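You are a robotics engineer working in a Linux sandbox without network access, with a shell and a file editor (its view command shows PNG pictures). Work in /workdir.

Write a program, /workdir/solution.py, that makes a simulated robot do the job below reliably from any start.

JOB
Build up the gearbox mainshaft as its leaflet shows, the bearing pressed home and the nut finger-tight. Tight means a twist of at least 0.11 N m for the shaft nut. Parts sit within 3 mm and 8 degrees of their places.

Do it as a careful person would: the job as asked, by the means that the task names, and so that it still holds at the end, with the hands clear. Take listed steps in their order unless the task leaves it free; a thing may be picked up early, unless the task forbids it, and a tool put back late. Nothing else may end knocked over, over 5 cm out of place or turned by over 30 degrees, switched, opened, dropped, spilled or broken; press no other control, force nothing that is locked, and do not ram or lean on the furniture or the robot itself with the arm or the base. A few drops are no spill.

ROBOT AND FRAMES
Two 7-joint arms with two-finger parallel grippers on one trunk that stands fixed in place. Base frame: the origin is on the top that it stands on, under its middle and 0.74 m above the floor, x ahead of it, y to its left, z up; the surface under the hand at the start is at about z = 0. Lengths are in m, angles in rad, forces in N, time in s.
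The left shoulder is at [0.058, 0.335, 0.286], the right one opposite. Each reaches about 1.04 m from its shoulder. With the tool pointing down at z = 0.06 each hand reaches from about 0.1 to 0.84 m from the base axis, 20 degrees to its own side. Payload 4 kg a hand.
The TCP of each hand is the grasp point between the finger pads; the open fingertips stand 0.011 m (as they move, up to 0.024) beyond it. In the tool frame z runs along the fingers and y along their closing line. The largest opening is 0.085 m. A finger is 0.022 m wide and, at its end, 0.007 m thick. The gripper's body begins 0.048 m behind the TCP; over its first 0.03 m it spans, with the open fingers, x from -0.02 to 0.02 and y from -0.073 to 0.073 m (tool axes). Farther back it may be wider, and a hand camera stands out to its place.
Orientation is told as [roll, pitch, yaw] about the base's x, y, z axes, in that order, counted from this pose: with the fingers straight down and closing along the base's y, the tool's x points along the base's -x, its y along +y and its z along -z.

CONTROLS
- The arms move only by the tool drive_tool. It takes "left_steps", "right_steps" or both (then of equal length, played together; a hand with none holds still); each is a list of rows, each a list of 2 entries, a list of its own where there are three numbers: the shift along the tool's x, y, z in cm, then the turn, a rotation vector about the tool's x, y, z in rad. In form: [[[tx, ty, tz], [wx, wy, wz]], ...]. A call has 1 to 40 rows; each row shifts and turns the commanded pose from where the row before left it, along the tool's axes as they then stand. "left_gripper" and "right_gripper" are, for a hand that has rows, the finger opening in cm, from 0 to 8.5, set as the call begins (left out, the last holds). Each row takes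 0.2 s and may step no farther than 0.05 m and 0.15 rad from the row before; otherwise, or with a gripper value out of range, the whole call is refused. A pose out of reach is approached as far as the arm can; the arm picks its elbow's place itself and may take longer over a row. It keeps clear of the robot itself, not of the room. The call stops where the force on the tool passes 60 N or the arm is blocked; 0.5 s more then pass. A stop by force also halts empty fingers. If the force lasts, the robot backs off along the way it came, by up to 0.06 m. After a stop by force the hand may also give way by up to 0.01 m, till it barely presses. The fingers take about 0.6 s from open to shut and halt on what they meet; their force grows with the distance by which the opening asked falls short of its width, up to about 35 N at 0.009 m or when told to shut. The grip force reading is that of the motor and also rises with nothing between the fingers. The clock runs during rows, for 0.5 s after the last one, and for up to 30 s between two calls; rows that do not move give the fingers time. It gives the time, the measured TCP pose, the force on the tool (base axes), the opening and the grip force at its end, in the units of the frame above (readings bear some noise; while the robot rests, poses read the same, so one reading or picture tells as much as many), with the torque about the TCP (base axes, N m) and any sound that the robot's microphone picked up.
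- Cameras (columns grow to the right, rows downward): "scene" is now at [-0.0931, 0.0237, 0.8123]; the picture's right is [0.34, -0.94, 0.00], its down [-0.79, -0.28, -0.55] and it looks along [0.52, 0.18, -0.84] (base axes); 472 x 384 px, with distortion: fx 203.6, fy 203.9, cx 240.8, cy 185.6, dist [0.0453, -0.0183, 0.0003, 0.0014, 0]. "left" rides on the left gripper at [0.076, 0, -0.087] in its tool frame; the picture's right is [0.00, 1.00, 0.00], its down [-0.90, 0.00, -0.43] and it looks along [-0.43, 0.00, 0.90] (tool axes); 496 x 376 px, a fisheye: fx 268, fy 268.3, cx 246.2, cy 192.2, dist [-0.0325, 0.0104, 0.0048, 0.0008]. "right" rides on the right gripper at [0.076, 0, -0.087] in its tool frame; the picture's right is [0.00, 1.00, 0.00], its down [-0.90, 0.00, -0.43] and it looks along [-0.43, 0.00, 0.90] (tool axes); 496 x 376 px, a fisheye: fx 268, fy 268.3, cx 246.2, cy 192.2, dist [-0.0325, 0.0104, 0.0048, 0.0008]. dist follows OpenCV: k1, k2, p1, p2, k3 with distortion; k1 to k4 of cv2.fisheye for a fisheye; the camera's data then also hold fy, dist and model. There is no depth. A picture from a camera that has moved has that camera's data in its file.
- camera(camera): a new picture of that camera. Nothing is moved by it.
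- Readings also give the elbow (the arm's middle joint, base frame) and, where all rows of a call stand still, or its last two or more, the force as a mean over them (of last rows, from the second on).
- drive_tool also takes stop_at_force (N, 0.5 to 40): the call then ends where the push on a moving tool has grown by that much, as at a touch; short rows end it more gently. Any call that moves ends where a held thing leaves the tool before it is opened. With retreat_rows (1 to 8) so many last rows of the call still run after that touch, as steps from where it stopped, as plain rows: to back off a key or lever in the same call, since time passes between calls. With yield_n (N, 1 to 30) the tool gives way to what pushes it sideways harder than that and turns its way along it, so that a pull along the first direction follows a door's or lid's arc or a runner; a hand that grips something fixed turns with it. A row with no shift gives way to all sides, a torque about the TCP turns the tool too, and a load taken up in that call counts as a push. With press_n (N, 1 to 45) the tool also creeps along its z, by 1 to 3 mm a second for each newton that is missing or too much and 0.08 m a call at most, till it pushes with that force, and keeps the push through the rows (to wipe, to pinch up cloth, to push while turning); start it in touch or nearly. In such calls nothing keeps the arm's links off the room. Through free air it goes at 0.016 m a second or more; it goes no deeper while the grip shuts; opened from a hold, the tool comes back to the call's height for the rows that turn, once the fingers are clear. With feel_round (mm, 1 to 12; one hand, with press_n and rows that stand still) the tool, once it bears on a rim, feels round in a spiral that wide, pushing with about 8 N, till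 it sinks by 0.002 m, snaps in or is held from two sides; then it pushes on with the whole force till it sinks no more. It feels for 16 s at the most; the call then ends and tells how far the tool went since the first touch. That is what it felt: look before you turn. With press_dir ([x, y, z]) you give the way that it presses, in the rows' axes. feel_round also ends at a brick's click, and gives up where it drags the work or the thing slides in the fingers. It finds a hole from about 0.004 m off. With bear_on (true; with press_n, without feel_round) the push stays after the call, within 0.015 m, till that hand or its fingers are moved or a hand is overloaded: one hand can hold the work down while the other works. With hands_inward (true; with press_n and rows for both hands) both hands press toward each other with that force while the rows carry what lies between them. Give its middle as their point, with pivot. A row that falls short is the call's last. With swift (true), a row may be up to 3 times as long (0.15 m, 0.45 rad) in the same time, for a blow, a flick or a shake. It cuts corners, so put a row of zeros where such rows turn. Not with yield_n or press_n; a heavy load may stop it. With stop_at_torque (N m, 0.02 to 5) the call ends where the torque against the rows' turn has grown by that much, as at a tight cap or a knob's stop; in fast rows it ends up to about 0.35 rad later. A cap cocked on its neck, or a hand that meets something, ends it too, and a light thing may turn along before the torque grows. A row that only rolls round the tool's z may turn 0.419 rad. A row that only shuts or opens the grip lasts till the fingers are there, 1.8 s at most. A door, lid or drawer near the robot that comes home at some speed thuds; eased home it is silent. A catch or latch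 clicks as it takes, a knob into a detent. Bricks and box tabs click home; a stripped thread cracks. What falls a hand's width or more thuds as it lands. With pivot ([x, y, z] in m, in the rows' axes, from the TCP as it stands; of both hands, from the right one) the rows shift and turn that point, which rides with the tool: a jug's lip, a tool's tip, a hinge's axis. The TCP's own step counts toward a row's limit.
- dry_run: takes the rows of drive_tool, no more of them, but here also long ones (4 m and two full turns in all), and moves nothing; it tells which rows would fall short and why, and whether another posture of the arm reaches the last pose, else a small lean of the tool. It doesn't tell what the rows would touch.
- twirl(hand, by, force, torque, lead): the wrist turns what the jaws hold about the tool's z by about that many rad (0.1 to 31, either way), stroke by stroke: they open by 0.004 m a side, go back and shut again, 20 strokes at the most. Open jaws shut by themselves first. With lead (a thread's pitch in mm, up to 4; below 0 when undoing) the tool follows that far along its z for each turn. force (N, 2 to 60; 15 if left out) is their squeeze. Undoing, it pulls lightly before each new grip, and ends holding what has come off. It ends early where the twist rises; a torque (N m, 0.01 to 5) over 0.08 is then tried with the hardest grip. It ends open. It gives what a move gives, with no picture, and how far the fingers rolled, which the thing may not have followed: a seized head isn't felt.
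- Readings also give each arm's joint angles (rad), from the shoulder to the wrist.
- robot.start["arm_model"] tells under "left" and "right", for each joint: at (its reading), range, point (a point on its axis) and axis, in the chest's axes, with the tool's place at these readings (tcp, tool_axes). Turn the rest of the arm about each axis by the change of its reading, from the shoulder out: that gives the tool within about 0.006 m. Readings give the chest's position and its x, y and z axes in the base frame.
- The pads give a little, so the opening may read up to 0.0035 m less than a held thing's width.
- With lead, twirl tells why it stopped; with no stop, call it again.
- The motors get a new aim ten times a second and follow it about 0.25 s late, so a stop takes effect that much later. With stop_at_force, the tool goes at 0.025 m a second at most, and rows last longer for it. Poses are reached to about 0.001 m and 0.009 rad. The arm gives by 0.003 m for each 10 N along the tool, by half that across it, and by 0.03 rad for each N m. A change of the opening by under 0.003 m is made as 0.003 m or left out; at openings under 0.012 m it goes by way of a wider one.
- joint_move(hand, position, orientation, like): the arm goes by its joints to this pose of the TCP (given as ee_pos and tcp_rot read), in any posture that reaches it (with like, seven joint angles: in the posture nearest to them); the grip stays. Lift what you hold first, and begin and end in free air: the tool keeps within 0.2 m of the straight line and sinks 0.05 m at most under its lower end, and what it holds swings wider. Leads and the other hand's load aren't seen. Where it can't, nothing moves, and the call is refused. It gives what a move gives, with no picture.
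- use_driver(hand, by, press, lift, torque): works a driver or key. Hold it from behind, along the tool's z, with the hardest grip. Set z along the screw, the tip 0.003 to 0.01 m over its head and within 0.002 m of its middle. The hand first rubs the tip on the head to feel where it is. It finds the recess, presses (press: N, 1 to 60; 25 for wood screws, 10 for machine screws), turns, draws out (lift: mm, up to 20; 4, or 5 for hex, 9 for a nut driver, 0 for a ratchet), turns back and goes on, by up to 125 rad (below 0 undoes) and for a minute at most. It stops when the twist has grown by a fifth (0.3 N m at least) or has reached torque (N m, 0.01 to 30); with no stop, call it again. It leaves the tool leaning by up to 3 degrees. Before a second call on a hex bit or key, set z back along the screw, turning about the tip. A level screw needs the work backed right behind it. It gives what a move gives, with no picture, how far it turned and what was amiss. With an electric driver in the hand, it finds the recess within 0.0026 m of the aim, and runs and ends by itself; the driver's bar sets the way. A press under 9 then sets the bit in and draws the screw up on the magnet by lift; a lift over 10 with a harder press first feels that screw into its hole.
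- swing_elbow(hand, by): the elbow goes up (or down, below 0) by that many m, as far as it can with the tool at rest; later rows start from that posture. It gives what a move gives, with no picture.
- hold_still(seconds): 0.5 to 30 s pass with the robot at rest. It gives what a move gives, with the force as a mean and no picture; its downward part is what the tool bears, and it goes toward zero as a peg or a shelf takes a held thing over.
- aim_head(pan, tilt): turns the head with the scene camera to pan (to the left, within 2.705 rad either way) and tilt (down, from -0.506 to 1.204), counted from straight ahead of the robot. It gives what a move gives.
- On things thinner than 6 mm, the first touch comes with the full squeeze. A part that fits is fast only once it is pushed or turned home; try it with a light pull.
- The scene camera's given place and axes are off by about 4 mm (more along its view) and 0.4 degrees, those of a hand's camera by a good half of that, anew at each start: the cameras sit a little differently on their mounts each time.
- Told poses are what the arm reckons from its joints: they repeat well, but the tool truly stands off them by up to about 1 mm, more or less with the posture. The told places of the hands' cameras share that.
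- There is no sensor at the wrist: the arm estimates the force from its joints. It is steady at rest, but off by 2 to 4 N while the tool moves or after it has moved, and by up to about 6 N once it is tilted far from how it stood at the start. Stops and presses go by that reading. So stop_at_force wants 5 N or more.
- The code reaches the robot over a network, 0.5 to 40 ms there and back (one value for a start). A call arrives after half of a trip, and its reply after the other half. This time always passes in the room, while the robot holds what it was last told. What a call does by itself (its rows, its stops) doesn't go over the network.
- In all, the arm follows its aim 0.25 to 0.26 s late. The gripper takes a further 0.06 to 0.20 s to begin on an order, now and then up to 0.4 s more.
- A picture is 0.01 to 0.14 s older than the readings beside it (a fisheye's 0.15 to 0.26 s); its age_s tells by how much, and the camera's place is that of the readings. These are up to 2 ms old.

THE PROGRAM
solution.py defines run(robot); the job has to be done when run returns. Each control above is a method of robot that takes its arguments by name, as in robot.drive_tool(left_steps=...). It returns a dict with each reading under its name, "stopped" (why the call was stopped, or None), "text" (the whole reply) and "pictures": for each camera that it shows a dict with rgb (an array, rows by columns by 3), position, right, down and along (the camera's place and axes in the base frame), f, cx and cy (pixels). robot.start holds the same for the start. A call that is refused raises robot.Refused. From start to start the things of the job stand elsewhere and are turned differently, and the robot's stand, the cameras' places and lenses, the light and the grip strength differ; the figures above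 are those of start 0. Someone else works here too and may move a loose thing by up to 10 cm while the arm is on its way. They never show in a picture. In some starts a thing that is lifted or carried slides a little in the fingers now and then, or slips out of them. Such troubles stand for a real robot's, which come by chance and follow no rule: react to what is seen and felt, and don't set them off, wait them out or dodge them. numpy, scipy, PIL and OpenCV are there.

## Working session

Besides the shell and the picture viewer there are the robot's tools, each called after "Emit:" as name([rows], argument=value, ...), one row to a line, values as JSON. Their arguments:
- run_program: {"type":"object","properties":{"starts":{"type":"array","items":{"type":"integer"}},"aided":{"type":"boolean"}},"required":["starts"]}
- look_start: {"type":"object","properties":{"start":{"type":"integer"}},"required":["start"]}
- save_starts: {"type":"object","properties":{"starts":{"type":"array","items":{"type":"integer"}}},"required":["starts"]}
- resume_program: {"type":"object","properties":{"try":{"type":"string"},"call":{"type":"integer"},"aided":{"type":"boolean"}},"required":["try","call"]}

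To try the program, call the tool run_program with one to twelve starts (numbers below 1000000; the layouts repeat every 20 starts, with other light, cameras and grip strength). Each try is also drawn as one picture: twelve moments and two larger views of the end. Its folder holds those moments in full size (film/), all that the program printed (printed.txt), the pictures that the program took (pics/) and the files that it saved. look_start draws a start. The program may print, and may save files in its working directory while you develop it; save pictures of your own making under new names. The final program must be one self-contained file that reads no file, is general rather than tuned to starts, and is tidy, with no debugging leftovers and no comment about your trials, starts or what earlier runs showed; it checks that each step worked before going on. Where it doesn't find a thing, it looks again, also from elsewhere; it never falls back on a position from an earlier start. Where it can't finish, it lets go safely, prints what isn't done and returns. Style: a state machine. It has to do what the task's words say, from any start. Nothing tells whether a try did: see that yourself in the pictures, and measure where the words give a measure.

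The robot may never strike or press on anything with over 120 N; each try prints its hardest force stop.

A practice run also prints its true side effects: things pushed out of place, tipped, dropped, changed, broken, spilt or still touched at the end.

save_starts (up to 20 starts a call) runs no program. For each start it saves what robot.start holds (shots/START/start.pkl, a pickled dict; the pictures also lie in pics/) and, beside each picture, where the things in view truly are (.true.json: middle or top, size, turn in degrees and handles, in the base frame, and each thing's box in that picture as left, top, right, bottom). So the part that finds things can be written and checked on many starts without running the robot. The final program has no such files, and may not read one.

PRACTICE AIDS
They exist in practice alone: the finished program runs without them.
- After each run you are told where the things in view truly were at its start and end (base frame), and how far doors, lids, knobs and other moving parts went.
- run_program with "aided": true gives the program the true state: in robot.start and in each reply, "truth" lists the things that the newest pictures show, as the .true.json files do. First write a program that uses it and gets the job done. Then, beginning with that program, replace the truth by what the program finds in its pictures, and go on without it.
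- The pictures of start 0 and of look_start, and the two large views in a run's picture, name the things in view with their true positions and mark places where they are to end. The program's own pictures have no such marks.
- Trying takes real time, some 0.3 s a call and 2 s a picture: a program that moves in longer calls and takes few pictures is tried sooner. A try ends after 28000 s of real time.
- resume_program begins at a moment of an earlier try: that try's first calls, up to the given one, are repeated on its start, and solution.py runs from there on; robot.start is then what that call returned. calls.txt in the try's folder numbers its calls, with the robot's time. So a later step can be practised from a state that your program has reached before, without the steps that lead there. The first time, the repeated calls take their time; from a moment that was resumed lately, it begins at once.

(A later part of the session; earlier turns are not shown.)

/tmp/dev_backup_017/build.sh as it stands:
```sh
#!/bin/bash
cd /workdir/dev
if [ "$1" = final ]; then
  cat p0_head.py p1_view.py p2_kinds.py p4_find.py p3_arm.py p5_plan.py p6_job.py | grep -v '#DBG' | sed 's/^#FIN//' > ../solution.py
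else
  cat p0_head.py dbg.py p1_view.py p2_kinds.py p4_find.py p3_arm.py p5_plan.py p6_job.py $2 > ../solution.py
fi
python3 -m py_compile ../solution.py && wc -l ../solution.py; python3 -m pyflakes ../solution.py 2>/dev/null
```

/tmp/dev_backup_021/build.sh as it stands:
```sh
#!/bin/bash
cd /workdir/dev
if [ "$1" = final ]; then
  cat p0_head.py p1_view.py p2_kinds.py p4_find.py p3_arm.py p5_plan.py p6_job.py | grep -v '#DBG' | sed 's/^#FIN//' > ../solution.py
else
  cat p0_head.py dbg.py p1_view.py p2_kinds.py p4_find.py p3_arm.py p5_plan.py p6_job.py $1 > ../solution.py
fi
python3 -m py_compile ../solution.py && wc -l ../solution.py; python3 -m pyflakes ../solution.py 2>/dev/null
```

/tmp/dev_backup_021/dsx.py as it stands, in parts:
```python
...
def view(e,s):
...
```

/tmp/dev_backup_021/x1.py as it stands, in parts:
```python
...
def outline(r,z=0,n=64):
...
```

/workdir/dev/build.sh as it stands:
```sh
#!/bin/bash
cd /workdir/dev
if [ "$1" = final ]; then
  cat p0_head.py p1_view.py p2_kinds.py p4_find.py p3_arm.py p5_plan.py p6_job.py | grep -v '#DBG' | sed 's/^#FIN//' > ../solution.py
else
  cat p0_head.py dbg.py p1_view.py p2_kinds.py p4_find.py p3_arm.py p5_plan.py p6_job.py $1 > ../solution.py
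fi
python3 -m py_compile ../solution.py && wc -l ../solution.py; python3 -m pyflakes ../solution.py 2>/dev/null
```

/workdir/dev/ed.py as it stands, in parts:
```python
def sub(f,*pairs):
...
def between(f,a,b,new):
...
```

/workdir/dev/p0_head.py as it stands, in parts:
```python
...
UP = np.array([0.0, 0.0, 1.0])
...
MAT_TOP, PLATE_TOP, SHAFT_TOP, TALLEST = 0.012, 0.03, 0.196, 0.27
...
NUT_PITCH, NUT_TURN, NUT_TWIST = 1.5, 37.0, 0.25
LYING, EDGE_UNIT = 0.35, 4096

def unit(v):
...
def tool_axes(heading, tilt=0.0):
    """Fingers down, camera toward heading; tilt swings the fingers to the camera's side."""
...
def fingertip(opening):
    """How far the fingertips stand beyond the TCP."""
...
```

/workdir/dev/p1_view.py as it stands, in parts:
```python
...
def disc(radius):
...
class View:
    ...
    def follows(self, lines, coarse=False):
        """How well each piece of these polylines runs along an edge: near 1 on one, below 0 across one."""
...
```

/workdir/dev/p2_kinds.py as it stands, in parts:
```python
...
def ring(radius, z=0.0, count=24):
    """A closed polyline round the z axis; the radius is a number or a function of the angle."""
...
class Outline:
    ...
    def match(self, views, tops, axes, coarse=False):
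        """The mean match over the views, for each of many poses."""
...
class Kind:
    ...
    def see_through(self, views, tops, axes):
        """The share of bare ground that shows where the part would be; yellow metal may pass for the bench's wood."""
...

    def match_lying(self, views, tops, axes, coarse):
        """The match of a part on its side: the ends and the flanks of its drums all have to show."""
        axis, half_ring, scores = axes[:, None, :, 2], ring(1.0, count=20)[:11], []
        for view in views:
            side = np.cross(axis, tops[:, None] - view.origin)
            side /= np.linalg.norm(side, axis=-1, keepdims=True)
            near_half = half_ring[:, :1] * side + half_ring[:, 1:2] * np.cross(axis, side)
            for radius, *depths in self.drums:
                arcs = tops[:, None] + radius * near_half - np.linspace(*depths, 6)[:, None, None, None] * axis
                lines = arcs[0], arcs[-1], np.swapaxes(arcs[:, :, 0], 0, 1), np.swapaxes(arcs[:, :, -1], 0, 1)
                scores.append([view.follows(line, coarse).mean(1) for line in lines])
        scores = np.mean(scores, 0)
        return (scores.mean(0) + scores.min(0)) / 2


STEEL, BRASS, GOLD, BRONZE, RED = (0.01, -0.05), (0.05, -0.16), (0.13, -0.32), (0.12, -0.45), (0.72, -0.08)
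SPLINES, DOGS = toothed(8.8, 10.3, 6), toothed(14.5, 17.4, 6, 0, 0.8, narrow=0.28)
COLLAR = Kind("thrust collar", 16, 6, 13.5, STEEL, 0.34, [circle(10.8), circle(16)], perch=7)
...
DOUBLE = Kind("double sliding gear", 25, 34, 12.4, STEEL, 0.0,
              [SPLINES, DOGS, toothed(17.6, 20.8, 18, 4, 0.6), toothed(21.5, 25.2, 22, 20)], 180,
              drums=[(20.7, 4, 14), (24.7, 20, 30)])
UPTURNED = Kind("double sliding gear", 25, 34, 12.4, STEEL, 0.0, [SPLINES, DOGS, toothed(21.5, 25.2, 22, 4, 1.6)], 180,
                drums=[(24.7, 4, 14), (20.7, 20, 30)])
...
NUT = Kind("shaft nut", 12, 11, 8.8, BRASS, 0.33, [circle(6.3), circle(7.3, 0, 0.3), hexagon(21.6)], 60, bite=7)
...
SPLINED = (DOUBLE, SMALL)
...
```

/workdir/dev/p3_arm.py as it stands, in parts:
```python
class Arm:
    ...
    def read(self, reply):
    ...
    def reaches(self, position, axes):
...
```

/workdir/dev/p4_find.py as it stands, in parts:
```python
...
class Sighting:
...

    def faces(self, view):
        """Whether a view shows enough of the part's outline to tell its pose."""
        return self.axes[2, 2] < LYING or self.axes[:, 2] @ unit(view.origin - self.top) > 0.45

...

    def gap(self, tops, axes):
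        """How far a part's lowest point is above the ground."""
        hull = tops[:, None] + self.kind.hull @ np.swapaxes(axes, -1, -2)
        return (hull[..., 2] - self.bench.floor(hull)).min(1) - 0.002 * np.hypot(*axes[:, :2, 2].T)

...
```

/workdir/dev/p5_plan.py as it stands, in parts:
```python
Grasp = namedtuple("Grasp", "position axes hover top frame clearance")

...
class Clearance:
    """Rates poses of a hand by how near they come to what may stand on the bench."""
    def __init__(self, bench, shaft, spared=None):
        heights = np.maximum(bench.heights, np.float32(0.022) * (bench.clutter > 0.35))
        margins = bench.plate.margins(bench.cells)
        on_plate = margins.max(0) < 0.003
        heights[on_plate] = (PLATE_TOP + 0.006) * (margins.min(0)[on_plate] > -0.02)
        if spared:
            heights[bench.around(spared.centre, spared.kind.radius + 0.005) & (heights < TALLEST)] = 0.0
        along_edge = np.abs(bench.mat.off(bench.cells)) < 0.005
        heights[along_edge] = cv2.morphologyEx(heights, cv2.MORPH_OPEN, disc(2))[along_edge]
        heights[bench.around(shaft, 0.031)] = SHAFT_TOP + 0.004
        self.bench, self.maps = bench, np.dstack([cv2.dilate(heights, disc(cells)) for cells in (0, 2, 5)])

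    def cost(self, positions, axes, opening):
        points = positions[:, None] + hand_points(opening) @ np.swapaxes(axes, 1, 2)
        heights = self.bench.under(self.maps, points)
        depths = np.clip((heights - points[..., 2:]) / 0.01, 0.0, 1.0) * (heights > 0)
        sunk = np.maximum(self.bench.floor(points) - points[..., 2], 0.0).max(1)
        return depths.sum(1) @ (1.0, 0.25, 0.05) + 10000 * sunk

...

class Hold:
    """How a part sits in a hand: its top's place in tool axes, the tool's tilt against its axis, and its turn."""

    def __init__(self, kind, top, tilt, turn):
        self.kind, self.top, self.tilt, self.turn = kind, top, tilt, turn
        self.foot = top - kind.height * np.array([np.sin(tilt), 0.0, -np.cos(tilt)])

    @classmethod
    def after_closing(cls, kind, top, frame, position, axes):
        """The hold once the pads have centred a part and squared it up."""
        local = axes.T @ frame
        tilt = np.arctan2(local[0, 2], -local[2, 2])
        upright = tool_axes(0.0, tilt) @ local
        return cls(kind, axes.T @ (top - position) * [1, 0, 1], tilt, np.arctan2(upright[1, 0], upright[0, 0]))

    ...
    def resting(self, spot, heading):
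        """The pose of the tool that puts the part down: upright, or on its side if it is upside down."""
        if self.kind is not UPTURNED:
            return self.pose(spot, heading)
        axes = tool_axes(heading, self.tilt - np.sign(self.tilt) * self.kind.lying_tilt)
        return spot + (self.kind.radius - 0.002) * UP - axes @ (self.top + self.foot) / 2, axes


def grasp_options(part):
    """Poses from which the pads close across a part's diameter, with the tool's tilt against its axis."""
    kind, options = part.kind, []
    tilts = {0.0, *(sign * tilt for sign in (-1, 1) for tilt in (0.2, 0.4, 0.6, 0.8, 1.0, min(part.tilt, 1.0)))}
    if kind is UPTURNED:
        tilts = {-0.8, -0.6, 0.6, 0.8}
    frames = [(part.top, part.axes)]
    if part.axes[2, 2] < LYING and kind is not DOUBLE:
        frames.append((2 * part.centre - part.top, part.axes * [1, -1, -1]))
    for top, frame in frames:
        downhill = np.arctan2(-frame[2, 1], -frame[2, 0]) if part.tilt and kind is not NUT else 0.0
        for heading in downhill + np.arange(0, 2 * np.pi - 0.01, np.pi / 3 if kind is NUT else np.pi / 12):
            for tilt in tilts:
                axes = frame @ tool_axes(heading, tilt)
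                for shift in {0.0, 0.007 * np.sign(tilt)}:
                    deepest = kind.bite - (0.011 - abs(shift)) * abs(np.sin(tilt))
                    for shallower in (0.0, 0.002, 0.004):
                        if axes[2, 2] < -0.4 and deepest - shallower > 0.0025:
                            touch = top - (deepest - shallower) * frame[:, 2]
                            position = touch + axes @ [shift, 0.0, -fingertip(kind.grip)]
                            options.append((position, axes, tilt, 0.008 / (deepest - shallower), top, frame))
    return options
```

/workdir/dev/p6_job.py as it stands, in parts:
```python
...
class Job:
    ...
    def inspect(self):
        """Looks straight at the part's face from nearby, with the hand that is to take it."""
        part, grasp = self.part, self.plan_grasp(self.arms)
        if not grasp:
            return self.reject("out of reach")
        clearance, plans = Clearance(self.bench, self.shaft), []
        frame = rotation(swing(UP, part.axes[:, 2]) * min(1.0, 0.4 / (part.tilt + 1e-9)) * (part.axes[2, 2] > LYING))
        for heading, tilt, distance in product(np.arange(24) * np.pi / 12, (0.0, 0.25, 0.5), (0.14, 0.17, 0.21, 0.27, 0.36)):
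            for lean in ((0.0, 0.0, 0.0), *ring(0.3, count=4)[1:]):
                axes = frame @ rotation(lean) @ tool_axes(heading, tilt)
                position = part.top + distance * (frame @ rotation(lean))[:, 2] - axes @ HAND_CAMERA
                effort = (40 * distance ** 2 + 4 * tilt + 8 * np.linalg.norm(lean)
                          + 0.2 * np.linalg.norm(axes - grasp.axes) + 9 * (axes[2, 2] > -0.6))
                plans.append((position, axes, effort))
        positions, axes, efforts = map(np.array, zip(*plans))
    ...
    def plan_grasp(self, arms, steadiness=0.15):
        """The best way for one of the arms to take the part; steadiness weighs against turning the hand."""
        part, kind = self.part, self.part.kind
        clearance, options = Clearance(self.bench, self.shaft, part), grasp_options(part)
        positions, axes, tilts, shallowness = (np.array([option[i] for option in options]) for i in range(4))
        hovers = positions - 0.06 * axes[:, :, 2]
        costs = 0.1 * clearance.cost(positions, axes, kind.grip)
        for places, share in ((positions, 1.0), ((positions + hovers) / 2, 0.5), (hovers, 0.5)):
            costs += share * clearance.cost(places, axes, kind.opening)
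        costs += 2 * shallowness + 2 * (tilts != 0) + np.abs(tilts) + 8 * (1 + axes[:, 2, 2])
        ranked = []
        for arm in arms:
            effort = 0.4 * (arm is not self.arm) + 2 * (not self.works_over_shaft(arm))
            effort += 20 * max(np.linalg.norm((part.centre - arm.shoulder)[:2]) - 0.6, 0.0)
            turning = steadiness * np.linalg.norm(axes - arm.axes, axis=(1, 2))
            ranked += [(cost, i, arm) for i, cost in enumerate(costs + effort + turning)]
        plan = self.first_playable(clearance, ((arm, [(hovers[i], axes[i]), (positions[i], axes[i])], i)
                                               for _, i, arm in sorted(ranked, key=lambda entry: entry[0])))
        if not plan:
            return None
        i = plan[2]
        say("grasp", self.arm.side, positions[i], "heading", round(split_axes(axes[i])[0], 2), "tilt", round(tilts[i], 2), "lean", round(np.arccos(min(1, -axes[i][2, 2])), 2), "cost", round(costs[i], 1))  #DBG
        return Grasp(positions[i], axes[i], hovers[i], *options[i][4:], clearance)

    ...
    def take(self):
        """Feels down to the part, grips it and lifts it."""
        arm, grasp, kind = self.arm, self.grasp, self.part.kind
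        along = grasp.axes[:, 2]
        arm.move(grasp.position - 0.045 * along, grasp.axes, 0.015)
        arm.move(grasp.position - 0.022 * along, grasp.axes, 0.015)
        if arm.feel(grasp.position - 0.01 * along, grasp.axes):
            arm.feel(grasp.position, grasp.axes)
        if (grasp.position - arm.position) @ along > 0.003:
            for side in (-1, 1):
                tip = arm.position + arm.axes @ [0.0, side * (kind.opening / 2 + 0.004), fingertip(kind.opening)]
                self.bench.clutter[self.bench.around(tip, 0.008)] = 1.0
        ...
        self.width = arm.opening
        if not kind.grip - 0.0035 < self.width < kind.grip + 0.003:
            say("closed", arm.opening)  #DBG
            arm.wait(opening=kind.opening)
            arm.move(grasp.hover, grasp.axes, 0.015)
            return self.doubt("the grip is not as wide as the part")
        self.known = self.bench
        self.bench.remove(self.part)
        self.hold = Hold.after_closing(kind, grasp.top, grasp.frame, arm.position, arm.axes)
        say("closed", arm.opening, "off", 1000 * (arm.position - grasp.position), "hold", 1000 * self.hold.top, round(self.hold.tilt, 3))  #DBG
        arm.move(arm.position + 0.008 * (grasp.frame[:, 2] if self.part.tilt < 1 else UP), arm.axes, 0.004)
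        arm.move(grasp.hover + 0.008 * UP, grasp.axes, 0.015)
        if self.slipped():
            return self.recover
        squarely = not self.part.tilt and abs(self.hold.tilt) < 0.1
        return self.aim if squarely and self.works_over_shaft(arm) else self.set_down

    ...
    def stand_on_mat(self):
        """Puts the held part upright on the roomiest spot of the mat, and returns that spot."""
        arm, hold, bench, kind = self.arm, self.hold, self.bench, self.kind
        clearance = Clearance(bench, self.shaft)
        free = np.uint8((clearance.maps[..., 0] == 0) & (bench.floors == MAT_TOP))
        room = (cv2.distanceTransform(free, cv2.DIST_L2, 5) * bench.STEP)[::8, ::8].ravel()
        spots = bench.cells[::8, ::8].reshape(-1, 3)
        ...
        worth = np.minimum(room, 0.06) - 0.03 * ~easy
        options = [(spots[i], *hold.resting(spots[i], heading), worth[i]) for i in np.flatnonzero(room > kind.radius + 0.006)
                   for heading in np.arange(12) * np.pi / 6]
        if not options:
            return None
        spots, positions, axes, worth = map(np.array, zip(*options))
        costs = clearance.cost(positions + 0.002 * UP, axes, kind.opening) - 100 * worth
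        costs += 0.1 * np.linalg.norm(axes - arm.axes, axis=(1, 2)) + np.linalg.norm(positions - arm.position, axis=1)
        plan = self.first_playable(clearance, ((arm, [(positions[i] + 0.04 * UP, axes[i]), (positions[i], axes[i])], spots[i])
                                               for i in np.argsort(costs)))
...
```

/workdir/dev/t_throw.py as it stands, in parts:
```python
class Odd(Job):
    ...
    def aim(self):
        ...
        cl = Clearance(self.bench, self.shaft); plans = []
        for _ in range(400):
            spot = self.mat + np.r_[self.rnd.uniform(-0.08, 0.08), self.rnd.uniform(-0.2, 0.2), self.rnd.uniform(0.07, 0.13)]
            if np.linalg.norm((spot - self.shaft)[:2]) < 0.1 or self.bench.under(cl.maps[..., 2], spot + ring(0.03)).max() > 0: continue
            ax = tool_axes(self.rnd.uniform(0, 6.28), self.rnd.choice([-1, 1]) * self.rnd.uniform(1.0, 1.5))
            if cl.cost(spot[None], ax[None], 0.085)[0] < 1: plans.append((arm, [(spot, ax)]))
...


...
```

```bash
cd /workdir/dev; cp -r /workdir/dev /tmp/dev_029 2>/dev/null; cat > e2.py <<'EOF'
from ed import *
sub('p0_head.py',("LYING, EDGE_UNIT = 0.35, 4096","LYING, STANDING_TILT, BARRED, EDGE_UNIT = 0.35, 1.05, 500, 4096"))
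between('p2_kinds.py','    def match_lying(','STEEL, BRASS','''    def match_lying(self, views, tops, axes, coarse):
        """The match of a part on its side: the ends and flanks of its drums have to show, and its teeth as stripes."""
        axis, half_ring, scores = axes[:, None, :, 2], ring(1.0, count=20)[:11], []
        for view, (radius, *depths) in product(views, self.drums):
            side = np.cross(axis, tops[:, None] - view.origin)
            side /= np.linalg.norm(side, axis=-1, keepdims=True)
            near_half = half_ring[:, :1] * side + half_ring[:, 1:2] * np.cross(axis, side)
            arcs = tops[:, None] + radius * near_half - np.linspace(*depths, 6)[:, None, None, None] * axis
            ends = view.follows(arcs[[0, -1]], coarse).mean(2)
            stripes = view.follows(np.moveaxis(arcs, 0, 2), coarse).mean(2).T
            rims = np.vstack([ends, stripes[[0, -1]]])
            scores.append(0.6 * rims.mean(0, keepdims=True) + 0.7 * stripes[1:-1].mean(0) if self in SPLINED else rims)
        scores = np.reshape(scores, (len(views), -1, len(tops))).mean(0)
        return (scores.mean(0) + scores.min(0)) / 2


''')
between('p4_find.py','    def faces(','    def gap(','''    def flipped(self):
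        """The same part, told from its other end."""
        part = copy(self)
        part.kind = UPTURNED if self.kind is DOUBLE else self.kind
        part.top, part.axes, part.tilt = 2 * self.centre - self.top, self.axes * [1, -1, -1], np.pi - self.tilt
        return part

    @property
    def lying(self):
        return self.axes[2, 2] < LYING

    def faces(self, view):
        """Whether a view shows enough of the part's top to tell its pose."""
        return not self.lying and self.axes[:, 2] @ unit(view.origin - self.top) > 0.45

    def vanished(self, view):
        """Whether a view shows next to none of the part's edges, or bare ground in its stead."""
        pose = [view], self.top[None], self.axes[None]
        return self.faces(view) and self.kind.outline.match(*pose)[0] < 0.12 or self.kind.see_through(*pose)[0] > 0.6

''')
sub('p5_plan.py',
 ('"position axes hover top frame clearance"','"position axes hover part clearance"'),
 ("        self.bench, self.maps = bench, np.dstack([cv2.dilate(heights, disc(cells)) for cells in (0, 2, 5)])",
  "        self.bench, self.shaft = bench, shaft\n        self.maps = np.dstack([cv2.dilate(heights, disc(cells)) for cells in (0, 2, 5)])"),
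 ("        return depths.sum(1) @ (1.0, 0.25, 0.05) + 10000 * sunk",
  "        at_shaft = (np.linalg.norm((points - self.shaft)[..., :2], axis=-1) < 0.02) & (points[..., 2] < SHAFT_TOP + 0.004)\n"
  "        return depths.sum(1) @ (1.0, 0.25, 0.05) + 10000 * sunk + 2 * BARRED * at_shaft.any(1)"),
 ('''    def after_closing(cls, kind, top, frame, position, axes):
        """The hold once the pads have centred a part and squared it up."""
        local = axes.T @ frame
''','''    def after_closing(cls, part, position, axes):
        """The hold once the pads have centred a part and squared it up."""
        local = axes.T @ part.axes
'''),
 ("cls(kind, axes.T @ (top - position)","cls(part.kind, axes.T @ (part.top - position)"),
 ('''        """The pose of the tool that puts the part down: upright, or on its side if it is upside down."""
        if self.kind is not UPTURNED:
''','''        """The pose of the tool that puts the part down: upright if it can, else on its side."""
        if stands_up(self.kind, self.tilt):
'''),
 ("class Hold:",'''def stands_up(kind, tilt):
    """Whether a part that is held at this tilt can be stood the right way up."""
    return kind is not UPTURNED and abs(tilt) < STANDING_TILT


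class Hold:'''))
s=open('p5_plan.py').read(); s=s[:s.index('def grasp_options')]+'''def bites(kind, tilt):
    """Ways to set the pads on a part: the depth under its top, and where the fingertips' middle is from there."""
    if abs(tilt) > STANDING_TILT:
        return [(kind.drums[0, 1:].mean(), np.array([0.0, 0.0, 0.005]))]
    ways = [(kind.bite - (0.011 - abs(shift)) * abs(np.sin(tilt)) - shallower, np.array([shift, 0.0, 0.0]))
            for shift in {0.0, 0.007 * np.sign(tilt)} for shallower in (0.0, 0.002, 0.004)]
    return [(depth, offset) for depth, offset in ways if depth > 0.0025]


def grasp_options(part):
    """Poses from which the pads close across a part's diameter, each with how awkward it is."""
    kind, options, by_flats = part.kind, [], part.kind is NUT and not part.lying
    tilts = {*np.arange(-4, 6) / 5, *np.clip([-part.tilt, part.tilt], -0.8, 1.0)}
    if kind is UPTURNED:
        tilts = {-0.8, -0.6, 0.6, 0.8}
    if part.lying and kind is not DOUBLE:
        tilts |= {sign * tilt for sign in (-1, 1) for tilt in (1.3, 1.6)}
    downhill = np.arctan2(-part.axes[2, 1], -part.axes[2, 0]) if part.tilt and not by_flats else 0.0
    for heading, tilt in product(downhill + np.arange(0, 2 * np.pi - 0.01, np.pi / (3 if by_flats else 12)), tilts):
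        axes = part.axes @ tool_axes(heading, tilt)
        awkward = 2 * (tilt != 0) + abs(tilt) + 8 * (1 + axes[2, 2]) + 9 * (not stands_up(kind, tilt))
        for depth, offset in bites(kind, tilt) if axes[2, 2] < -0.4 else ():
            position = part.top - depth * part.axes[:, 2] + axes @ (offset - UP * fingertip(kind.grip))
            options.append((position, axes, awkward + 0.016 / depth, part))
    return options


'''
open('p5_plan.py','w').write(s)
sub('p6_job.py',
 ("* (part.axes[2, 2] > LYING))","* (not part.lying))"),
 ('''        clearance, options = Clearance(self.bench, self.shaft, part), grasp_options(part)
        positions, axes, tilts, shallowness = (np.array([option[i] for option in options]) for i in range(4))
        hovers = positions - 0.06 * axes[:, :, 2]
        costs = 0.1 * clearance.cost(positions, axes, kind.grip)
''','''        clearance = Clearance(self.bench, self.shaft, part)
        options = grasp_options(part) + (grasp_options(part.flipped()) if part.lying else [])
        positions, axes, costs = (np.array([option[i] for option in options]) for i in range(3))
        hovers = positions - 0.06 * axes[:, :, 2]
        costs += 0.1 * clearance.cost(positions, axes, kind.grip)
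'''),
 ("        costs += 2 * shallowness + 2 * (tilts != 0) + np.abs(tilts) + 8 * (1 + axes[:, 2, 2])\n",""),
 ("for i, cost in enumerate(costs + effort + turning)]","for i, cost in enumerate(costs + effort + turning) if cost < BARRED]"),
 ('"tilt", round(tilts[i], 2),','"tilt", round(Hold.after_closing(options[i][3], positions[i], axes[i]).tilt, 2), "U" * (options[i][3].kind is UPTURNED),'),
 ("*options[i][4:], clearance)","options[i][3], clearance)"),
 ("        arm, grasp, kind = self.arm, self.grasp, self.part.kind\n","        arm, grasp, kind = self.arm, self.grasp, self.grasp.part.kind\n"),
 ("Hold.after_closing(kind, grasp.top, grasp.frame, arm.position, arm.axes)","Hold.after_closing(grasp.part, arm.position, arm.axes)"),
 ("(grasp.frame[:, 2] if self.part.tilt < 1 else UP)","(UP if self.part.lying else self.part.axes[:, 2])"),
 ('''        options = [(spots[i], *hold.resting(spots[i], heading), worth[i]) for i in np.flatnonzero(room > kind.radius + 0.006)
                   for heading in np.arange(12) * np.pi / 6]
        if not options:
            return None
        spots, positions, axes, worth = map(np.array, zip(*options))
        costs = clearance.cost(positions + 0.002 * UP, axes, kind.opening) - 100 * worth
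''','''        options = [(spots[i], *hold.resting(spots[i], heading), heading, worth[i])
                   for i in np.flatnonzero(room > kind.radius + 0.006) for heading in np.arange(12) * np.pi / 6]
        if not options:
            return None
        spots, positions, axes, headings, worth = map(np.array, zip(*options))
        costs = clearance.cost(positions + 0.002 * UP, axes, kind.opening) - 100 * worth
        for lean in () if stands_up(hold.kind, hold.tilt) else (-0.85, 0.85):
            regrasps = np.array([tool_axes(heading, lean) for heading in headings])
            costs += clearance.cost(spots + 0.06 * UP - 0.02 * regrasps[:, :, 2], regrasps, kind.opening)
            costs += [10 * (not arm.reaches(spot, a) or not arm.reaches(spot - 0.12 * a[:, 2], a))
                      for spot, a in zip(spots, regrasps)]
'''),
 ('''"""Puts the held part upright on the roomiest spot of the mat, and returns that spot."""''',
  '''"""Puts the held part on the roomiest spot of the mat, and returns that spot."""'''))
EOF
python e2.py; sed -i 's/self.rnd.uniform(0.07, 0.13)/self.rnd.uniform(0.06, 0.07)/; s/self.rnd.uniform(1.0, 1.5)/self.rnd.uniform(1.5, 1.7)/; s/self.rnd.choice(\[-1, 1\]) \* //; s/self.todo = .*; self.step/self.todo = [4, 12, 4, 12, int(self.rnd.choice([11, 8, 1]))]; self.step/' t_throw.py; grep -n "uniform\|todo =" t_throw.py; ./build.sh t_throw.py
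```

```text
8:        self.todo = [4, 12, 4, 12, int(self.rnd.choice([11, 8, 1]))]; self.step = self.todo.pop(0); self.thrown = False
22:            spot = self.mat + np.r_[self.rnd.uniform(-0.08, 0.08), self.rnd.uniform(-0.2, 0.2), self.rnd.uniform(0.06, 0.07)]
24:            ax = tool_axes(self.rnd.uniform(0, 6.28), self.rnd.uniform(1.5, 1.7))
1484 ../solution.py
```

```bash
cd /workdir/dev; sed -i 's/self.rnd.uniform(0.06, 0.07)/self.rnd.uniform(0.055, 0.08)/; s/self.rnd.uniform(1.5, 1.7)/self.rnd.uniform(1.4, 1.65)/; s/range(400)/range(1500)/' t_throw.py; ./build.sh t_throw.py
```

```text
1484 ../solution.py
```

Emit:
run_program(starts=[180,183,186,187,189,191,194], aided=true)

```text
start 180: the program ran to its end; ended at 2394 s after 1238 calls; force stops 0; side effects: none; picture: runs/030_start180/film.png
truly, at the start (base frame, m): thrust collar middle [0.46, 0.485, 0.022], turned -90.0 degrees; bronze bush middle [0.522, 0.426, 0.008], turned 58.0 degrees; large golden gear middle [0.368, 0.401, 0.019], turned -160.0 degrees; thrust collar middle [0.378, 0.475, 0.015], turned -94.0 degrees; double sliding gear middle [0.245, 0.312, 0.029], turned 92.0 degrees; thrust collar middle [0.445, 0.163, 0.015], turned -79.0 degrees; bronze bush middle [0.377, -0.068, 0.008], turned 41.0 degrees; black gear middle [0.381, 0.065, 0.019], turned -11.0 degrees; small splined gear middle [0.454, 0.229, 0.019], turned -95.0 degrees; thrust collar middle [0.459, 0.014, 0.022], turned -94.0 degrees; seal sleeve middle [0.217, 0.224, 0.017], turned 89.0 degrees; ball bearing middle [0.25, 0.151, 0.018], turned -57.0 degrees; shaft nut middle [0.274, 0.221, 0.018], turned 153.0 degrees; spark plug middle [0.487, 0.592, 0.048], turned -90.0 degrees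; burnt armature middle [0.44, -0.104, 0.06], turned -90.0 degrees; carrier nut middle [0.41, 0.58, 0.006], turned -90.0 degrees
truly, at the end (base frame, m): thrust collar middle [0.46, 0.485, 0.022], turned -90.0 degrees; bronze bush middle [0.522, 0.426, 0.008], turned 58.0 degrees; large golden gear middle [0.368, 0.401, 0.019], turned -160.0 degrees; thrust collar middle [0.378, 0.475, 0.015], turned -94.0 degrees; double sliding gear middle [0.293, 0.043, 0.029], turned 15.0 degrees; thrust collar middle [0.445, 0.163, 0.015], turned -79.0 degrees; bronze bush middle [0.369, -0.134, 0.008], turned 42.0 degrees; black gear middle [0.381, 0.065, 0.019], turned -11.0 degrees; small splined gear middle [0.454, 0.229, 0.019], turned -95.0 degrees; thrust collar middle [0.459, 0.014, 0.022], turned -94.0 degrees; seal sleeve middle [0.341, 0.14, 0.017], turned 1.0 degrees; ball bearing middle [0.25, 0.151, 0.018], turned -57.0 degrees; shaft nut middle [0.292, 0.459, 0.018], turned -120.0 degrees; starter case middle [0.355, -0.335, 0.071], turned -90.0 degrees; new armature middle [0.44, -0.176, 0.06], turned -90.0 degrees; starter motor leaflet middle [0.659, -0.335, 0.133], turned -90.0 degrees
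THROWN double sliding gear True ([0.289, 0.472, 0.029], 180)
double sliding gear: slipped out of the fingers
RECOVERED double sliding gear 4
shaft nut: has been moved
THROWN shaft nut True ([0.274, 0.414, 0.023], 90)
shaft nut: the grip is not as wide as the part
shaft nut: has been moved
shaft nut: the grip is not as wide as the part
shaft nut: has been moved
shaft nut: the grip is not as wide as the part
shaft nut: the grip is not as wide as the part
shaft nut: the grip is not as wide as the part
shaft nut: has been moved
shaft nut: the grip is not as wide as the part
shaft nut: has been moved
shaft nut: the grip is not as wide as the part
shaft nut: has been moved
shaft nut: the grip is not as wide as the part
shaft nut: has been moved
shaft nut: the grip is not as wide as the part
shaft nut: has been moved
RECOVERED shaft nut 20
double sliding gear: something else lies there
double sliding gear: has been moved
double sliding gear: something else lies there
double sliding gear: something else lies there
double sliding gear: something else lies there
double sliding gear: something else lies there
double sliding gear: has been moved
double sliding gear: something else lies there
double sliding gear: something else lies there
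double sliding gear: slipped out of the fingers
THROWN double sliding gear True ([0.396, 0.15, 0.036], 105)
RECOVERED double sliding gear 11
THROWN shaft nut True ([0.258, 0.463, 0.018], 180)
shaft nut: slipped out of the fingers
RECOVERED shaft nut 1
seal sleeve: something else lies there
seal sleeve: has been moved
seal sleeve: something else lies there
seal sleeve: something else lies there
seal sleeve: something else lies there
seal sleeve: something else lies there
seal sleeve: something else lies there
seal sleeve: something else lies there
THROWN seal sleeve True ([0.468, 0.289, 0.017], 180)
RECOVERED seal sleeve 9
The mainshaft is built up.

start 183: the program ran to its end; ended at 1687 s after 946 calls; force stops 0; side effects: none; picture: runs/030_start183/film.png
truly, at the start (base frame, m): thrust collar middle [0.358, 0.244, 0.015], turned -104.0 degrees; bronze bush middle [0.29, -0.085, 0.02], turned 155.0 degrees; large golden gear middle [0.194, 0.139, 0.019], turned -152.0 degrees; thrust collar middle [0.41, 0.223, 0.022], turned -90.0 degrees; double sliding gear middle [0.278, 0.34, 0.02], turned 5.0 degrees; thrust collar middle [0.358, -0.163, 0.015], turned -93.0 degrees; bronze bush middle [0.373, -0.054, 0.02], turned -53.0 degrees; black gear middle [0.143, -0.046, 0.014], turned -88.0 degrees; small splined gear middle [0.293, 0.185, 0.019], turned 47.0 degrees; thrust collar middle [0.41, -0.185, 0.022], turned -90.0 degrees; seal sleeve middle [0.297, -0.163, 0.017], turned -133.0 degrees; ball bearing middle [0.217, 0.261, 0.018], turned -148.0 degrees; shaft nut middle [0.313, -0.294, 0.006], turned 170.0 degrees; burnt armature middle [0.39, -0.304, 0.06], turned -90.0 degrees; mainshaft leaflet middle [0.571, -0.002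, 0.133], turned -90.0 degrees; spark plug middle [0.437, 0.392, 0.048], turned -90.0 degrees
truly, at the end (base frame, m): thrust collar middle [0.358, 0.244, 0.015], turned -104.0 degrees; bronze bush middle [0.29, -0.085, 0.02], turned 155.0 degrees; large golden gear middle [0.194, 0.139, 0.019], turned -152.0 degrees; thrust collar middle [0.41, 0.223, 0.022], turned -90.0 degrees; double sliding gear middle [0.227, -0.136, 0.029], turned -135.0 degrees; thrust collar middle [0.358, -0.163, 0.015], turned -93.0 degrees; bronze bush middle [0.373, -0.054, 0.02], turned -53.0 degrees; black gear middle [0.143, -0.046, 0.014], turned -88.0 degrees; small splined gear middle [0.293, 0.185, 0.019], turned 47.0 degrees; thrust collar middle [0.41, -0.185, 0.022], turned -90.0 degrees; seal sleeve middle [0.302, -0.163, 0.017], turned -107.0 degrees; ball bearing middle [0.217, 0.261, 0.018], turned -148.0 degrees; shaft nut middle [0.229, -0.056, 0.018], turned -180.0 degrees; starter case middle [0.305, -0.535, 0.071], turned -90.0 degrees; new armature middle [0.39, -0.376, 0.06], turned -90.0 degrees; cam carrier middle [0.305, 0.49, 0.009], turned -90.0 degrees
THROWN double sliding gear True ([0.219, -0.241, 0.024], 105)
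double sliding gear: is not as it was seen
double sliding gear: has been moved
RECOVERED double sliding gear 4
shaft nut: something else lies there
THROWN shaft nut False ([0.23, -0.057, 0.018], 0)
shaft nut: slipped out of the fingers
RECOVERED shaft nut 3
double sliding gear: has been moved
double sliding gear: something else lies there
double sliding gear: out of reach
double sliding gear: something else lies there
double sliding gear: something else lies there
double sliding gear: slipped out of the fingers
THROWN double sliding gear True ([0.185, -0.147, 0.029], 180)
double sliding gear: slipped out of the fingers
double sliding gear: slipped out of the fingers
double sliding gear: the grip is not as wide as the part
double sliding gear: something else lies there
double sliding gear: has been moved
double sliding gear: slipped out of the fingers
RECOVERED double sliding gear 14
THROWN shaft nut False ([0.228, -0.056, 0.018], 0)
RECOVERED shaft nut 0
seal sleeve: something else lies there
THROWN seal sleeve True ([0.323, -0.156, 0.017], 180)
RECOVERED seal sleeve 1
The mainshaft is built up.

start 186: the program ran to its end; ended at 1417 s after 735 calls; force stops 0; side effects: none; picture: runs/030_start186/film.png
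truly, at the start (base frame, m): thrust collar middle [0.35, 0.409, 0.015], turned -83.0 degrees; bronze bush middle [0.332, 0.508, 0.008], turned 6.0 degrees; large golden gear middle [0.328, 0.338, 0.019], turned 159.0 degrees; thrust collar middle [0.41, 0.373, 0.022], turned -90.0 degrees; double sliding gear middle [0.387, 0.085, 0.029], turned -91.0 degrees; thrust collar middle [0.356, 0.004, 0.015], turned -54.0 degrees; bronze bush middle [0.469, 0.06, 0.008], turned -156.0 degrees; black gear middle [0.149, 0.153, 0.015], turned 153.0 degrees; small splined gear middle [0.151, 0.022, 0.014], turned 30.0 degrees; thrust collar middle [0.41, -0.035, 0.022], turned -90.0 degrees; seal sleeve middle [0.475, 0.347, 0.005], turned -50.0 degrees; ball bearing middle [0.189, 0.289, 0.018], turned -149.0 degrees; shaft nut middle [0.252, 0.022, 0.018], turned -83.0 degrees; spark plug middle [0.437, 0.542, 0.048], turned -90.0 degrees; burnt armature middle [0.39, -0.154, 0.06], turned -90.0 degrees; gearbox mainshaft middle [0.315, 0.2, 0.104], turned -90.0 degrees
truly, at the end (base frame, m): thrust collar middle [0.35, 0.409, 0.015], turned -83.0 degrees; bronze bush middle [0.332, 0.508, 0.008], turned 6.0 degrees; large golden gear middle [0.328, 0.338, 0.019], turned 159.0 degrees; thrust collar middle [0.41, 0.373, 0.022], turned -90.0 degrees; double sliding gear middle [0.228, 0.095, 0.029], turned 180.0 degrees; thrust collar middle [0.356, 0.004, 0.015], turned -54.0 degrees; bronze bush middle [0.469, 0.06, 0.008], turned -156.0 degrees; black gear middle [0.143, 0.155, 0.014], turned 150.0 degrees; small splined gear middle [0.151, 0.022, 0.014], turned 30.0 degrees; thrust collar middle [0.41, -0.035, 0.022], turned -90.0 degrees; seal sleeve middle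 [0.475, 0.347, 0.005], turned -50.0 degrees; ball bearing middle [0.189, 0.289, 0.018], turned -149.0 degrees; shaft nut middle [0.361, 0.143, 0.023], turned 180.0 degrees; starter case middle [0.305, -0.385, 0.071], turned -90.0 degrees; starter motor leaflet middle [0.619, -0.399, 0.133], turned -92.0 degrees; new armature middle [0.39, -0.226, 0.06], turned -90.0 degrees
THROWN double sliding gear True ([0.335, 0.075, 0.029], 180)
RECOVERED double sliding gear 3
THROWN shaft nut True ([0.322, 0.005, 0.018], 0)
RECOVERED shaft nut 0
double sliding gear: has been moved
THROWN double sliding gear True ([0.193, 0.123, 0.029], 0)
RECOVERED double sliding gear 1
THROWN shaft nut True ([0.336, 0.1, 0.023], 90)
shaft nut: the grip is not as wide as the part
shaft nut: the grip is not as wide as the part
shaft nut: has been moved
shaft nut: the grip is not as wide as the part
shaft nut: has been moved
shaft nut: its pose stays unsure
shaft nut: its pose stays unsure
shaft nut: a finger met something
shaft nut: the grip is not as wide as the part
shaft nut: something else lies there
shaft nut: something else lies there
shaft nut: something else lies there
shaft nut: the grip is not as wide as the part
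shaft nut: something else lies there
shaft nut: something else lies there
shaft nut: has been moved
shaft nut: something else lies there
shaft nut: something else lies there
shaft nut: something else lies there
shaft nut: something else lies there
shaft nut: something else lies there
shaft nut: something else lies there
shaft nut: something else lies there
shaft nut: something else lies there
shaft nut: something else lies there
Not done: shaft nut

start 187: the program ran to its end; ended at 1529 s after 981 calls; force stops 0; side effects: ms slider on the floor; picture: runs/030_start187/film.png
truly, at the start (base frame, m): thrust collar middle [0.342, 0.234, 0.015], turned -116.0 degrees; bronze bush middle [0.147, 0.108, 0.013], turned -91.0 degrees; large golden gear middle [0.14, 0.174, 0.014], turned -129.0 degrees; thrust collar middle [0.308, 0.175, 0.015], turned -69.0 degrees; double sliding gear middle [0.33, -0.082, 0.029], turned -180.0 degrees; thrust collar middle [0.412, -0.068, 0.015], turned -92.0 degrees; bronze bush middle [0.482, -0.218, 0.008], turned 54.0 degrees; black gear middle [0.341, -0.17, 0.019], turned -96.0 degrees; small splined gear middle [0.222, -0.18, 0.019], turned 43.0 degrees; thrust collar middle [0.41, -0.185, 0.022], turned -90.0 degrees; seal sleeve middle [0.228, -0.114, 0.017], turned 118.0 degrees; ball bearing middle [0.21, -0.038, 0.018], turned -7.0 degrees; shaft nut middle [0.328, -0.281, 0.006], turned 80.0 degrees; burnt armature middle [0.39, -0.304, 0.06], turned -90.0 degrees; gearbox mainshaft middle [0.315, 0.05, 0.104], turned -90.0 degrees; new armature middle [0.39, -0.376, 0.06], turned -90.0 degrees
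truly, at the end (base frame, m): thrust collar middle [0.342, 0.234, 0.015], turned -116.0 degrees; bronze bush middle [0.147, 0.108, 0.013], turned -91.0 degrees; large golden gear middle [0.14, 0.174, 0.014], turned -129.0 degrees; thrust collar middle [0.308, 0.175, 0.015], turned -69.0 degrees; thrust collar middle [0.412, -0.068, 0.015], turned -92.0 degrees; bronze bush middle [0.482, -0.218, 0.008], turned 54.0 degrees; black gear middle [0.341, -0.17, 0.019], turned -96.0 degrees; small splined gear middle [0.222, -0.18, 0.019], turned 43.0 degrees; thrust collar middle [0.41, -0.185, 0.022], turned -90.0 degrees; seal sleeve middle [0.228, -0.114, 0.017], turned 118.0 degrees; ball bearing middle [0.21, -0.038, 0.018], turned -7.0 degrees; shaft nut middle [0.228, 0.197, 0.018], turned 150.0 degrees; starter case middle [0.305, -0.535, 0.071], turned -90.0 degrees; new armature middle [0.39, -0.376, 0.06], turned -90.0 degrees; cam carrier middle [0.305, 0.49, 0.009], turned -90.0 degrees; brush plate middle [0.245, -0.405, 0.006], turned -90.0 degrees
THROWN double sliding gear False ([0.114, -0.421, 0.017], 0)
double sliding gear: something else lies there
RECOVERED double sliding gear 2
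shaft nut: something else lies there
shaft nut: something else lies there
shaft nut: something else lies there
shaft nut: something else lies there
shaft nut: something else lies there
THROWN shaft nut True ([0.242, 0.194, 0.018], 0)
RECOVERED shaft nut 6
double sliding gear: something else lies there
double sliding gear: something else lies there
THROWN double sliding gear False ([-0.63, -0.127, -0.632], 137)
double sliding gear: something else lies there
double sliding gear: has been moved
double sliding gear: something else lies there
double sliding gear: something else lies there
double sliding gear: something else lies there
double sliding gear: something else lies there
double sliding gear: something else lies there
double sliding gear: something else lies there
double sliding gear: something else lies there
double sliding gear: out of reach
double sliding gear: has been moved
double sliding gear: something else lies there
double sliding gear: something else lies there
double sliding gear: has been moved
double sliding gear: something else lies there
double sliding gear: out of reach
double sliding gear: has been moved
double sliding gear: the grip is not as wide as the part
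double sliding gear: something else lies there
double sliding gear: out of reach
double sliding gear: the grip is not as wide as the part
double sliding gear: a finger met something
double sliding gear: out of this hand's reach
Not done: double sliding gear, thrust collar, bronze bush, black gear, small splined gear, thrust collar, ball bearing, seal sleeve, shaft nut

start 189: the program ran to its end; ended at 1368 s after 726 calls; force stops 0; side effects: none; picture: runs/030_start189/film.png
truly, at the start (base frame, m): thrust collar middle [0.36, 0.485, 0.022], turned -90.0 degrees; bronze bush middle [0.116, 0.142, 0.02], turned 73.0 degrees; large golden gear middle [0.444, 0.519, 0.007], turned -109.0 degrees; thrust collar middle [0.294, 0.344, 0.015], turned -66.0 degrees; double sliding gear middle [0.149, 0.235, 0.029], turned -157.0 degrees; thrust collar middle [0.296, 0.017, 0.015], turned -88.0 degrees; bronze bush middle [0.096, 0.082, 0.008], turned 110.0 degrees; black gear middle [0.283, 0.13, 0.019], turned 133.0 degrees; small splined gear middle [0.19, 0.105, 0.019], turned 165.0 degrees; thrust collar middle [0.362, 0.103, 0.019], turned -92.0 degrees; seal sleeve middle [0.358, 0.294, 0.017], turned -44.0 degrees; ball bearing middle [0.193, 0.443, 0.018], turned 140.0 degrees; shaft nut middle [0.267, 0.438, 0.018], turned -35.0 degrees; spark plug middle [0.387, 0.592, 0.048], turned -90.0 degrees; dowel pin middle [0.387, 0.63, 0.021], turned -90.0 degrees; dowel pin middle [0.387, 0.668, 0.021], turned -90.0 degrees
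truly, at the end (base frame, m): thrust collar middle [0.36, 0.485, 0.022], turned -90.0 degrees; bronze bush middle [0.116, 0.142, 0.02], turned 73.0 degrees; large golden gear middle [0.444, 0.519, 0.007], turned -109.0 degrees; thrust collar middle [0.294, 0.344, 0.015], turned -66.0 degrees; double sliding gear middle [0.195, 0.031, 0.029], turned 150.0 degrees; thrust collar middle [0.296, 0.017, 0.015], turned -88.0 degrees; bronze bush middle [0.096, 0.082, 0.008], turned 110.0 degrees; black gear middle [0.283, 0.13, 0.019], turned 133.0 degrees; small splined gear middle [0.196, 0.111, 0.019], turned -45.0 degrees; thrust collar middle [0.362, 0.103, 0.019], turned -92.0 degrees; seal sleeve middle [0.358, 0.294, 0.017], turned -44.0 degrees; ball bearing middle [0.193, 0.443, 0.018], turned 140.0 degrees; shaft nut middle [0.292, 0.461, 0.018], turned 0.0 degrees; starter motor leaflet middle [0.559, -0.335, 0.133], turned -90.0 degrees; new armature middle [0.34, -0.176, 0.06], turned -90.0 degrees; starter case middle [0.255, -0.335, 0.071], turned -90.0 degrees
double sliding gear: something else lies there
THROWN double sliding gear True ([0.253, 0.092, 0.029], 180)
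double sliding gear: slipped out of the fingers
double sliding gear: slipped out of the fingers
RECOVERED double sliding gear 7
THROWN shaft nut True ([0.267, 0.479, 0.018], 0)
RECOVERED shaft nut 1
double sliding gear: has been moved
THROWN double sliding gear True ([0.212, 0.007, 0.036], 105)
RECOVERED double sliding gear 2
THROWN shaft nut True ([0.248, 0.46, 0.018], 0)
RECOVERED shaft nut 1
small splined gear: something else lies there
THROWN small splined gear True ([0.32, 0.391, 0.031], 90)
RECOVERED small splined gear 2
The mainshaft is built up.

start 191: the program ran to its end; ended at 1460 s after 842 calls; force stops 0; side effects: none; picture: runs/030_start191/film.png
truly, at the start (base frame, m): thrust collar middle [0.317, 0.472, 0.015], turned -99.0 degrees; bronze bush middle [0.145, 0.19, 0.008], turned 67.0 degrees; large golden gear middle [0.305, 0.559, 0.013], turned -84.0 degrees; thrust collar middle [0.41, 0.423, 0.022], turned -90.0 degrees; double sliding gear middle [0.268, 0.095, 0.029], turned -12.0 degrees; thrust collar middle [0.361, 0.029, 0.015], turned -84.0 degrees; bronze bush middle [0.28, 0.031, 0.02], turned 52.0 degrees; black gear middle [0.411, 0.15, 0.019], turned -103.0 degrees; small splined gear middle [0.211, 0.224, 0.019], turned 71.0 degrees; thrust collar middle [0.41, 0.016, 0.022], turned -88.0 degrees; seal sleeve middle [0.283, 0.366, 0.017], turned 114.0 degrees; ball bearing middle [0.36, 0.365, 0.018], turned 94.0 degrees; shaft nut middle [0.086, 0.247, 0.006], turned -144.0 degrees; spark plug middle [0.437, 0.592, 0.048], turned -90.0 degrees; dowel pin middle [0.437, 0.63, 0.021], turned -90.0 degrees; dowel pin middle [0.437, 0.668, 0.021], turned -90.0 degrees
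truly, at the end (base frame, m): 
THROWN double sliding gear True ([0.251, 0.432, 0.029], 180)
RECOVERED double sliding gear 7
shaft nut: the grip is not as wide as the part
shaft nut: something else lies there
shaft nut: something else lies there
shaft nut: something else lies there
THROWN shaft nut True ([0.311, 0.295, 0.036], 180)
RECOVERED shaft nut 6
double sliding gear: something else lies there
double sliding gear: something else lies there
double sliding gear: slipped out of the fingers
THROWN double sliding gear True ([0.325, 0.113, 0.029], 0)
RECOVERED double sliding gear 6
THROWN shaft nut True ([0.205, 0.485, 0.018], 180)
RECOVERED shaft nut 1
seal sleeve: something else lies there
THROWN seal sleeve True None
RECOVERED seal sleeve 2
The mainshaft is built up.

start 194: the program ran to its end; ended at 1342 s after 721 calls; force stops 0; side effects: none; picture: runs/030_start194/film.png
truly, at the start (base frame, m): thrust collar middle [0.36, 0.485, 0.022], turned -87.0 degrees; bronze bush middle [0.224, 0.415, 0.02], turned 180.0 degrees; large golden gear middle [0.291, 0.435, 0.019], turned -8.0 degrees; thrust collar middle [0.333, 0.352, 0.015], turned -56.0 degrees; double sliding gear middle [0.272, 0.088, 0.029], turned 67.0 degrees; thrust collar middle [0.353, 0.143, 0.015], turned -103.0 degrees; bronze bush middle [0.376, 0.222, 0.02], turned 129.0 degrees; black gear middle [0.121, 0.242, 0.019], turned 70.0 degrees; small splined gear middle [0.082, 0.045, 0.007], turned -4.0 degrees; thrust collar middle [0.36, 0.015, 0.022], turned -90.0 degrees; seal sleeve middle [0.42, 0.309, 0.005], turned 122.0 degrees; ball bearing middle [0.204, 0.347, 0.018], turned 92.0 degrees; shaft nut middle [0.148, 0.08, 0.018], turned -107.0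 degrees; burnt armature middle [0.34, -0.104, 0.06], turned -90.0 degrees; mainshaft leaflet middle [0.564, 0.214, 0.133], turned -88.0 degrees; gearbox mainshaft middle [0.265, 0.25, 0.104], turned -90.0 degrees
truly, at the end (base frame, m): thrust collar middle [0.36, 0.485, 0.022], turned -87.0 degrees; bronze bush middle [0.224, 0.415, 0.02], turned 180.0 degrees; large golden gear middle [0.291, 0.435, 0.019], turned -8.0 degrees; thrust collar middle [0.333, 0.352, 0.015], turned -56.0 degrees; double sliding gear middle [0.245, 0.044, 0.029], turned 45.0 degrees; thrust collar middle [0.353, 0.143, 0.015], turned -103.0 degrees; bronze bush middle [0.376, 0.222, 0.02], turned 129.0 degrees; black gear middle [0.121, 0.242, 0.019], turned 70.0 degrees; small splined gear middle [0.082, 0.045, 0.007], turned -4.0 degrees; thrust collar middle [0.36, 0.015, 0.022], turned -90.0 degrees; seal sleeve middle [0.42, 0.309, 0.005], turned 122.0 degrees; ball bearing middle [0.183, 0.35, 0.018], turned 96.0 degrees; shaft nut middle [0.214, 0.337, 0.023], turned -26.0 degrees; starter motor leaflet middle [0.559, -0.335, 0.133], turned -90.0 degrees; new armature middle [0.34, -0.176, 0.06], turned -90.0 degrees; starter case middle [0.255, -0.335, 0.071], turned -90.0 degrees
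THROWN double sliding gear True ([0.257, 0.1, 0.029], 180)
double sliding gear: slipped out of the fingers
RECOVERED double sliding gear 4
THROWN shaft nut True ([0.231, 0.334, 0.023], 90)
shaft nut: the grip is not as wide as the part
shaft nut: has been moved
shaft nut: something else lies there
shaft nut: its pose stays unsure
shaft nut: something else lies there
shaft nut: something else lies there
shaft nut: has been moved
shaft nut: something else lies there
shaft nut: has been moved
shaft nut: something else lies there
shaft nut: something else lies there
shaft nut: has been moved
shaft nut: something else lies there
shaft nut: something else lies there
shaft nut: out of reach
shaft nut: has been moved
shaft nut: has been moved
shaft nut: has been moved
shaft nut: something else lies there
shaft nut: something else lies there
shaft nut: something else lies there
shaft nut: something else lies there
shaft nut: has been moved
shaft nut: something else lies there
shaft nut: something else lies there
Not done: shaft nut
```

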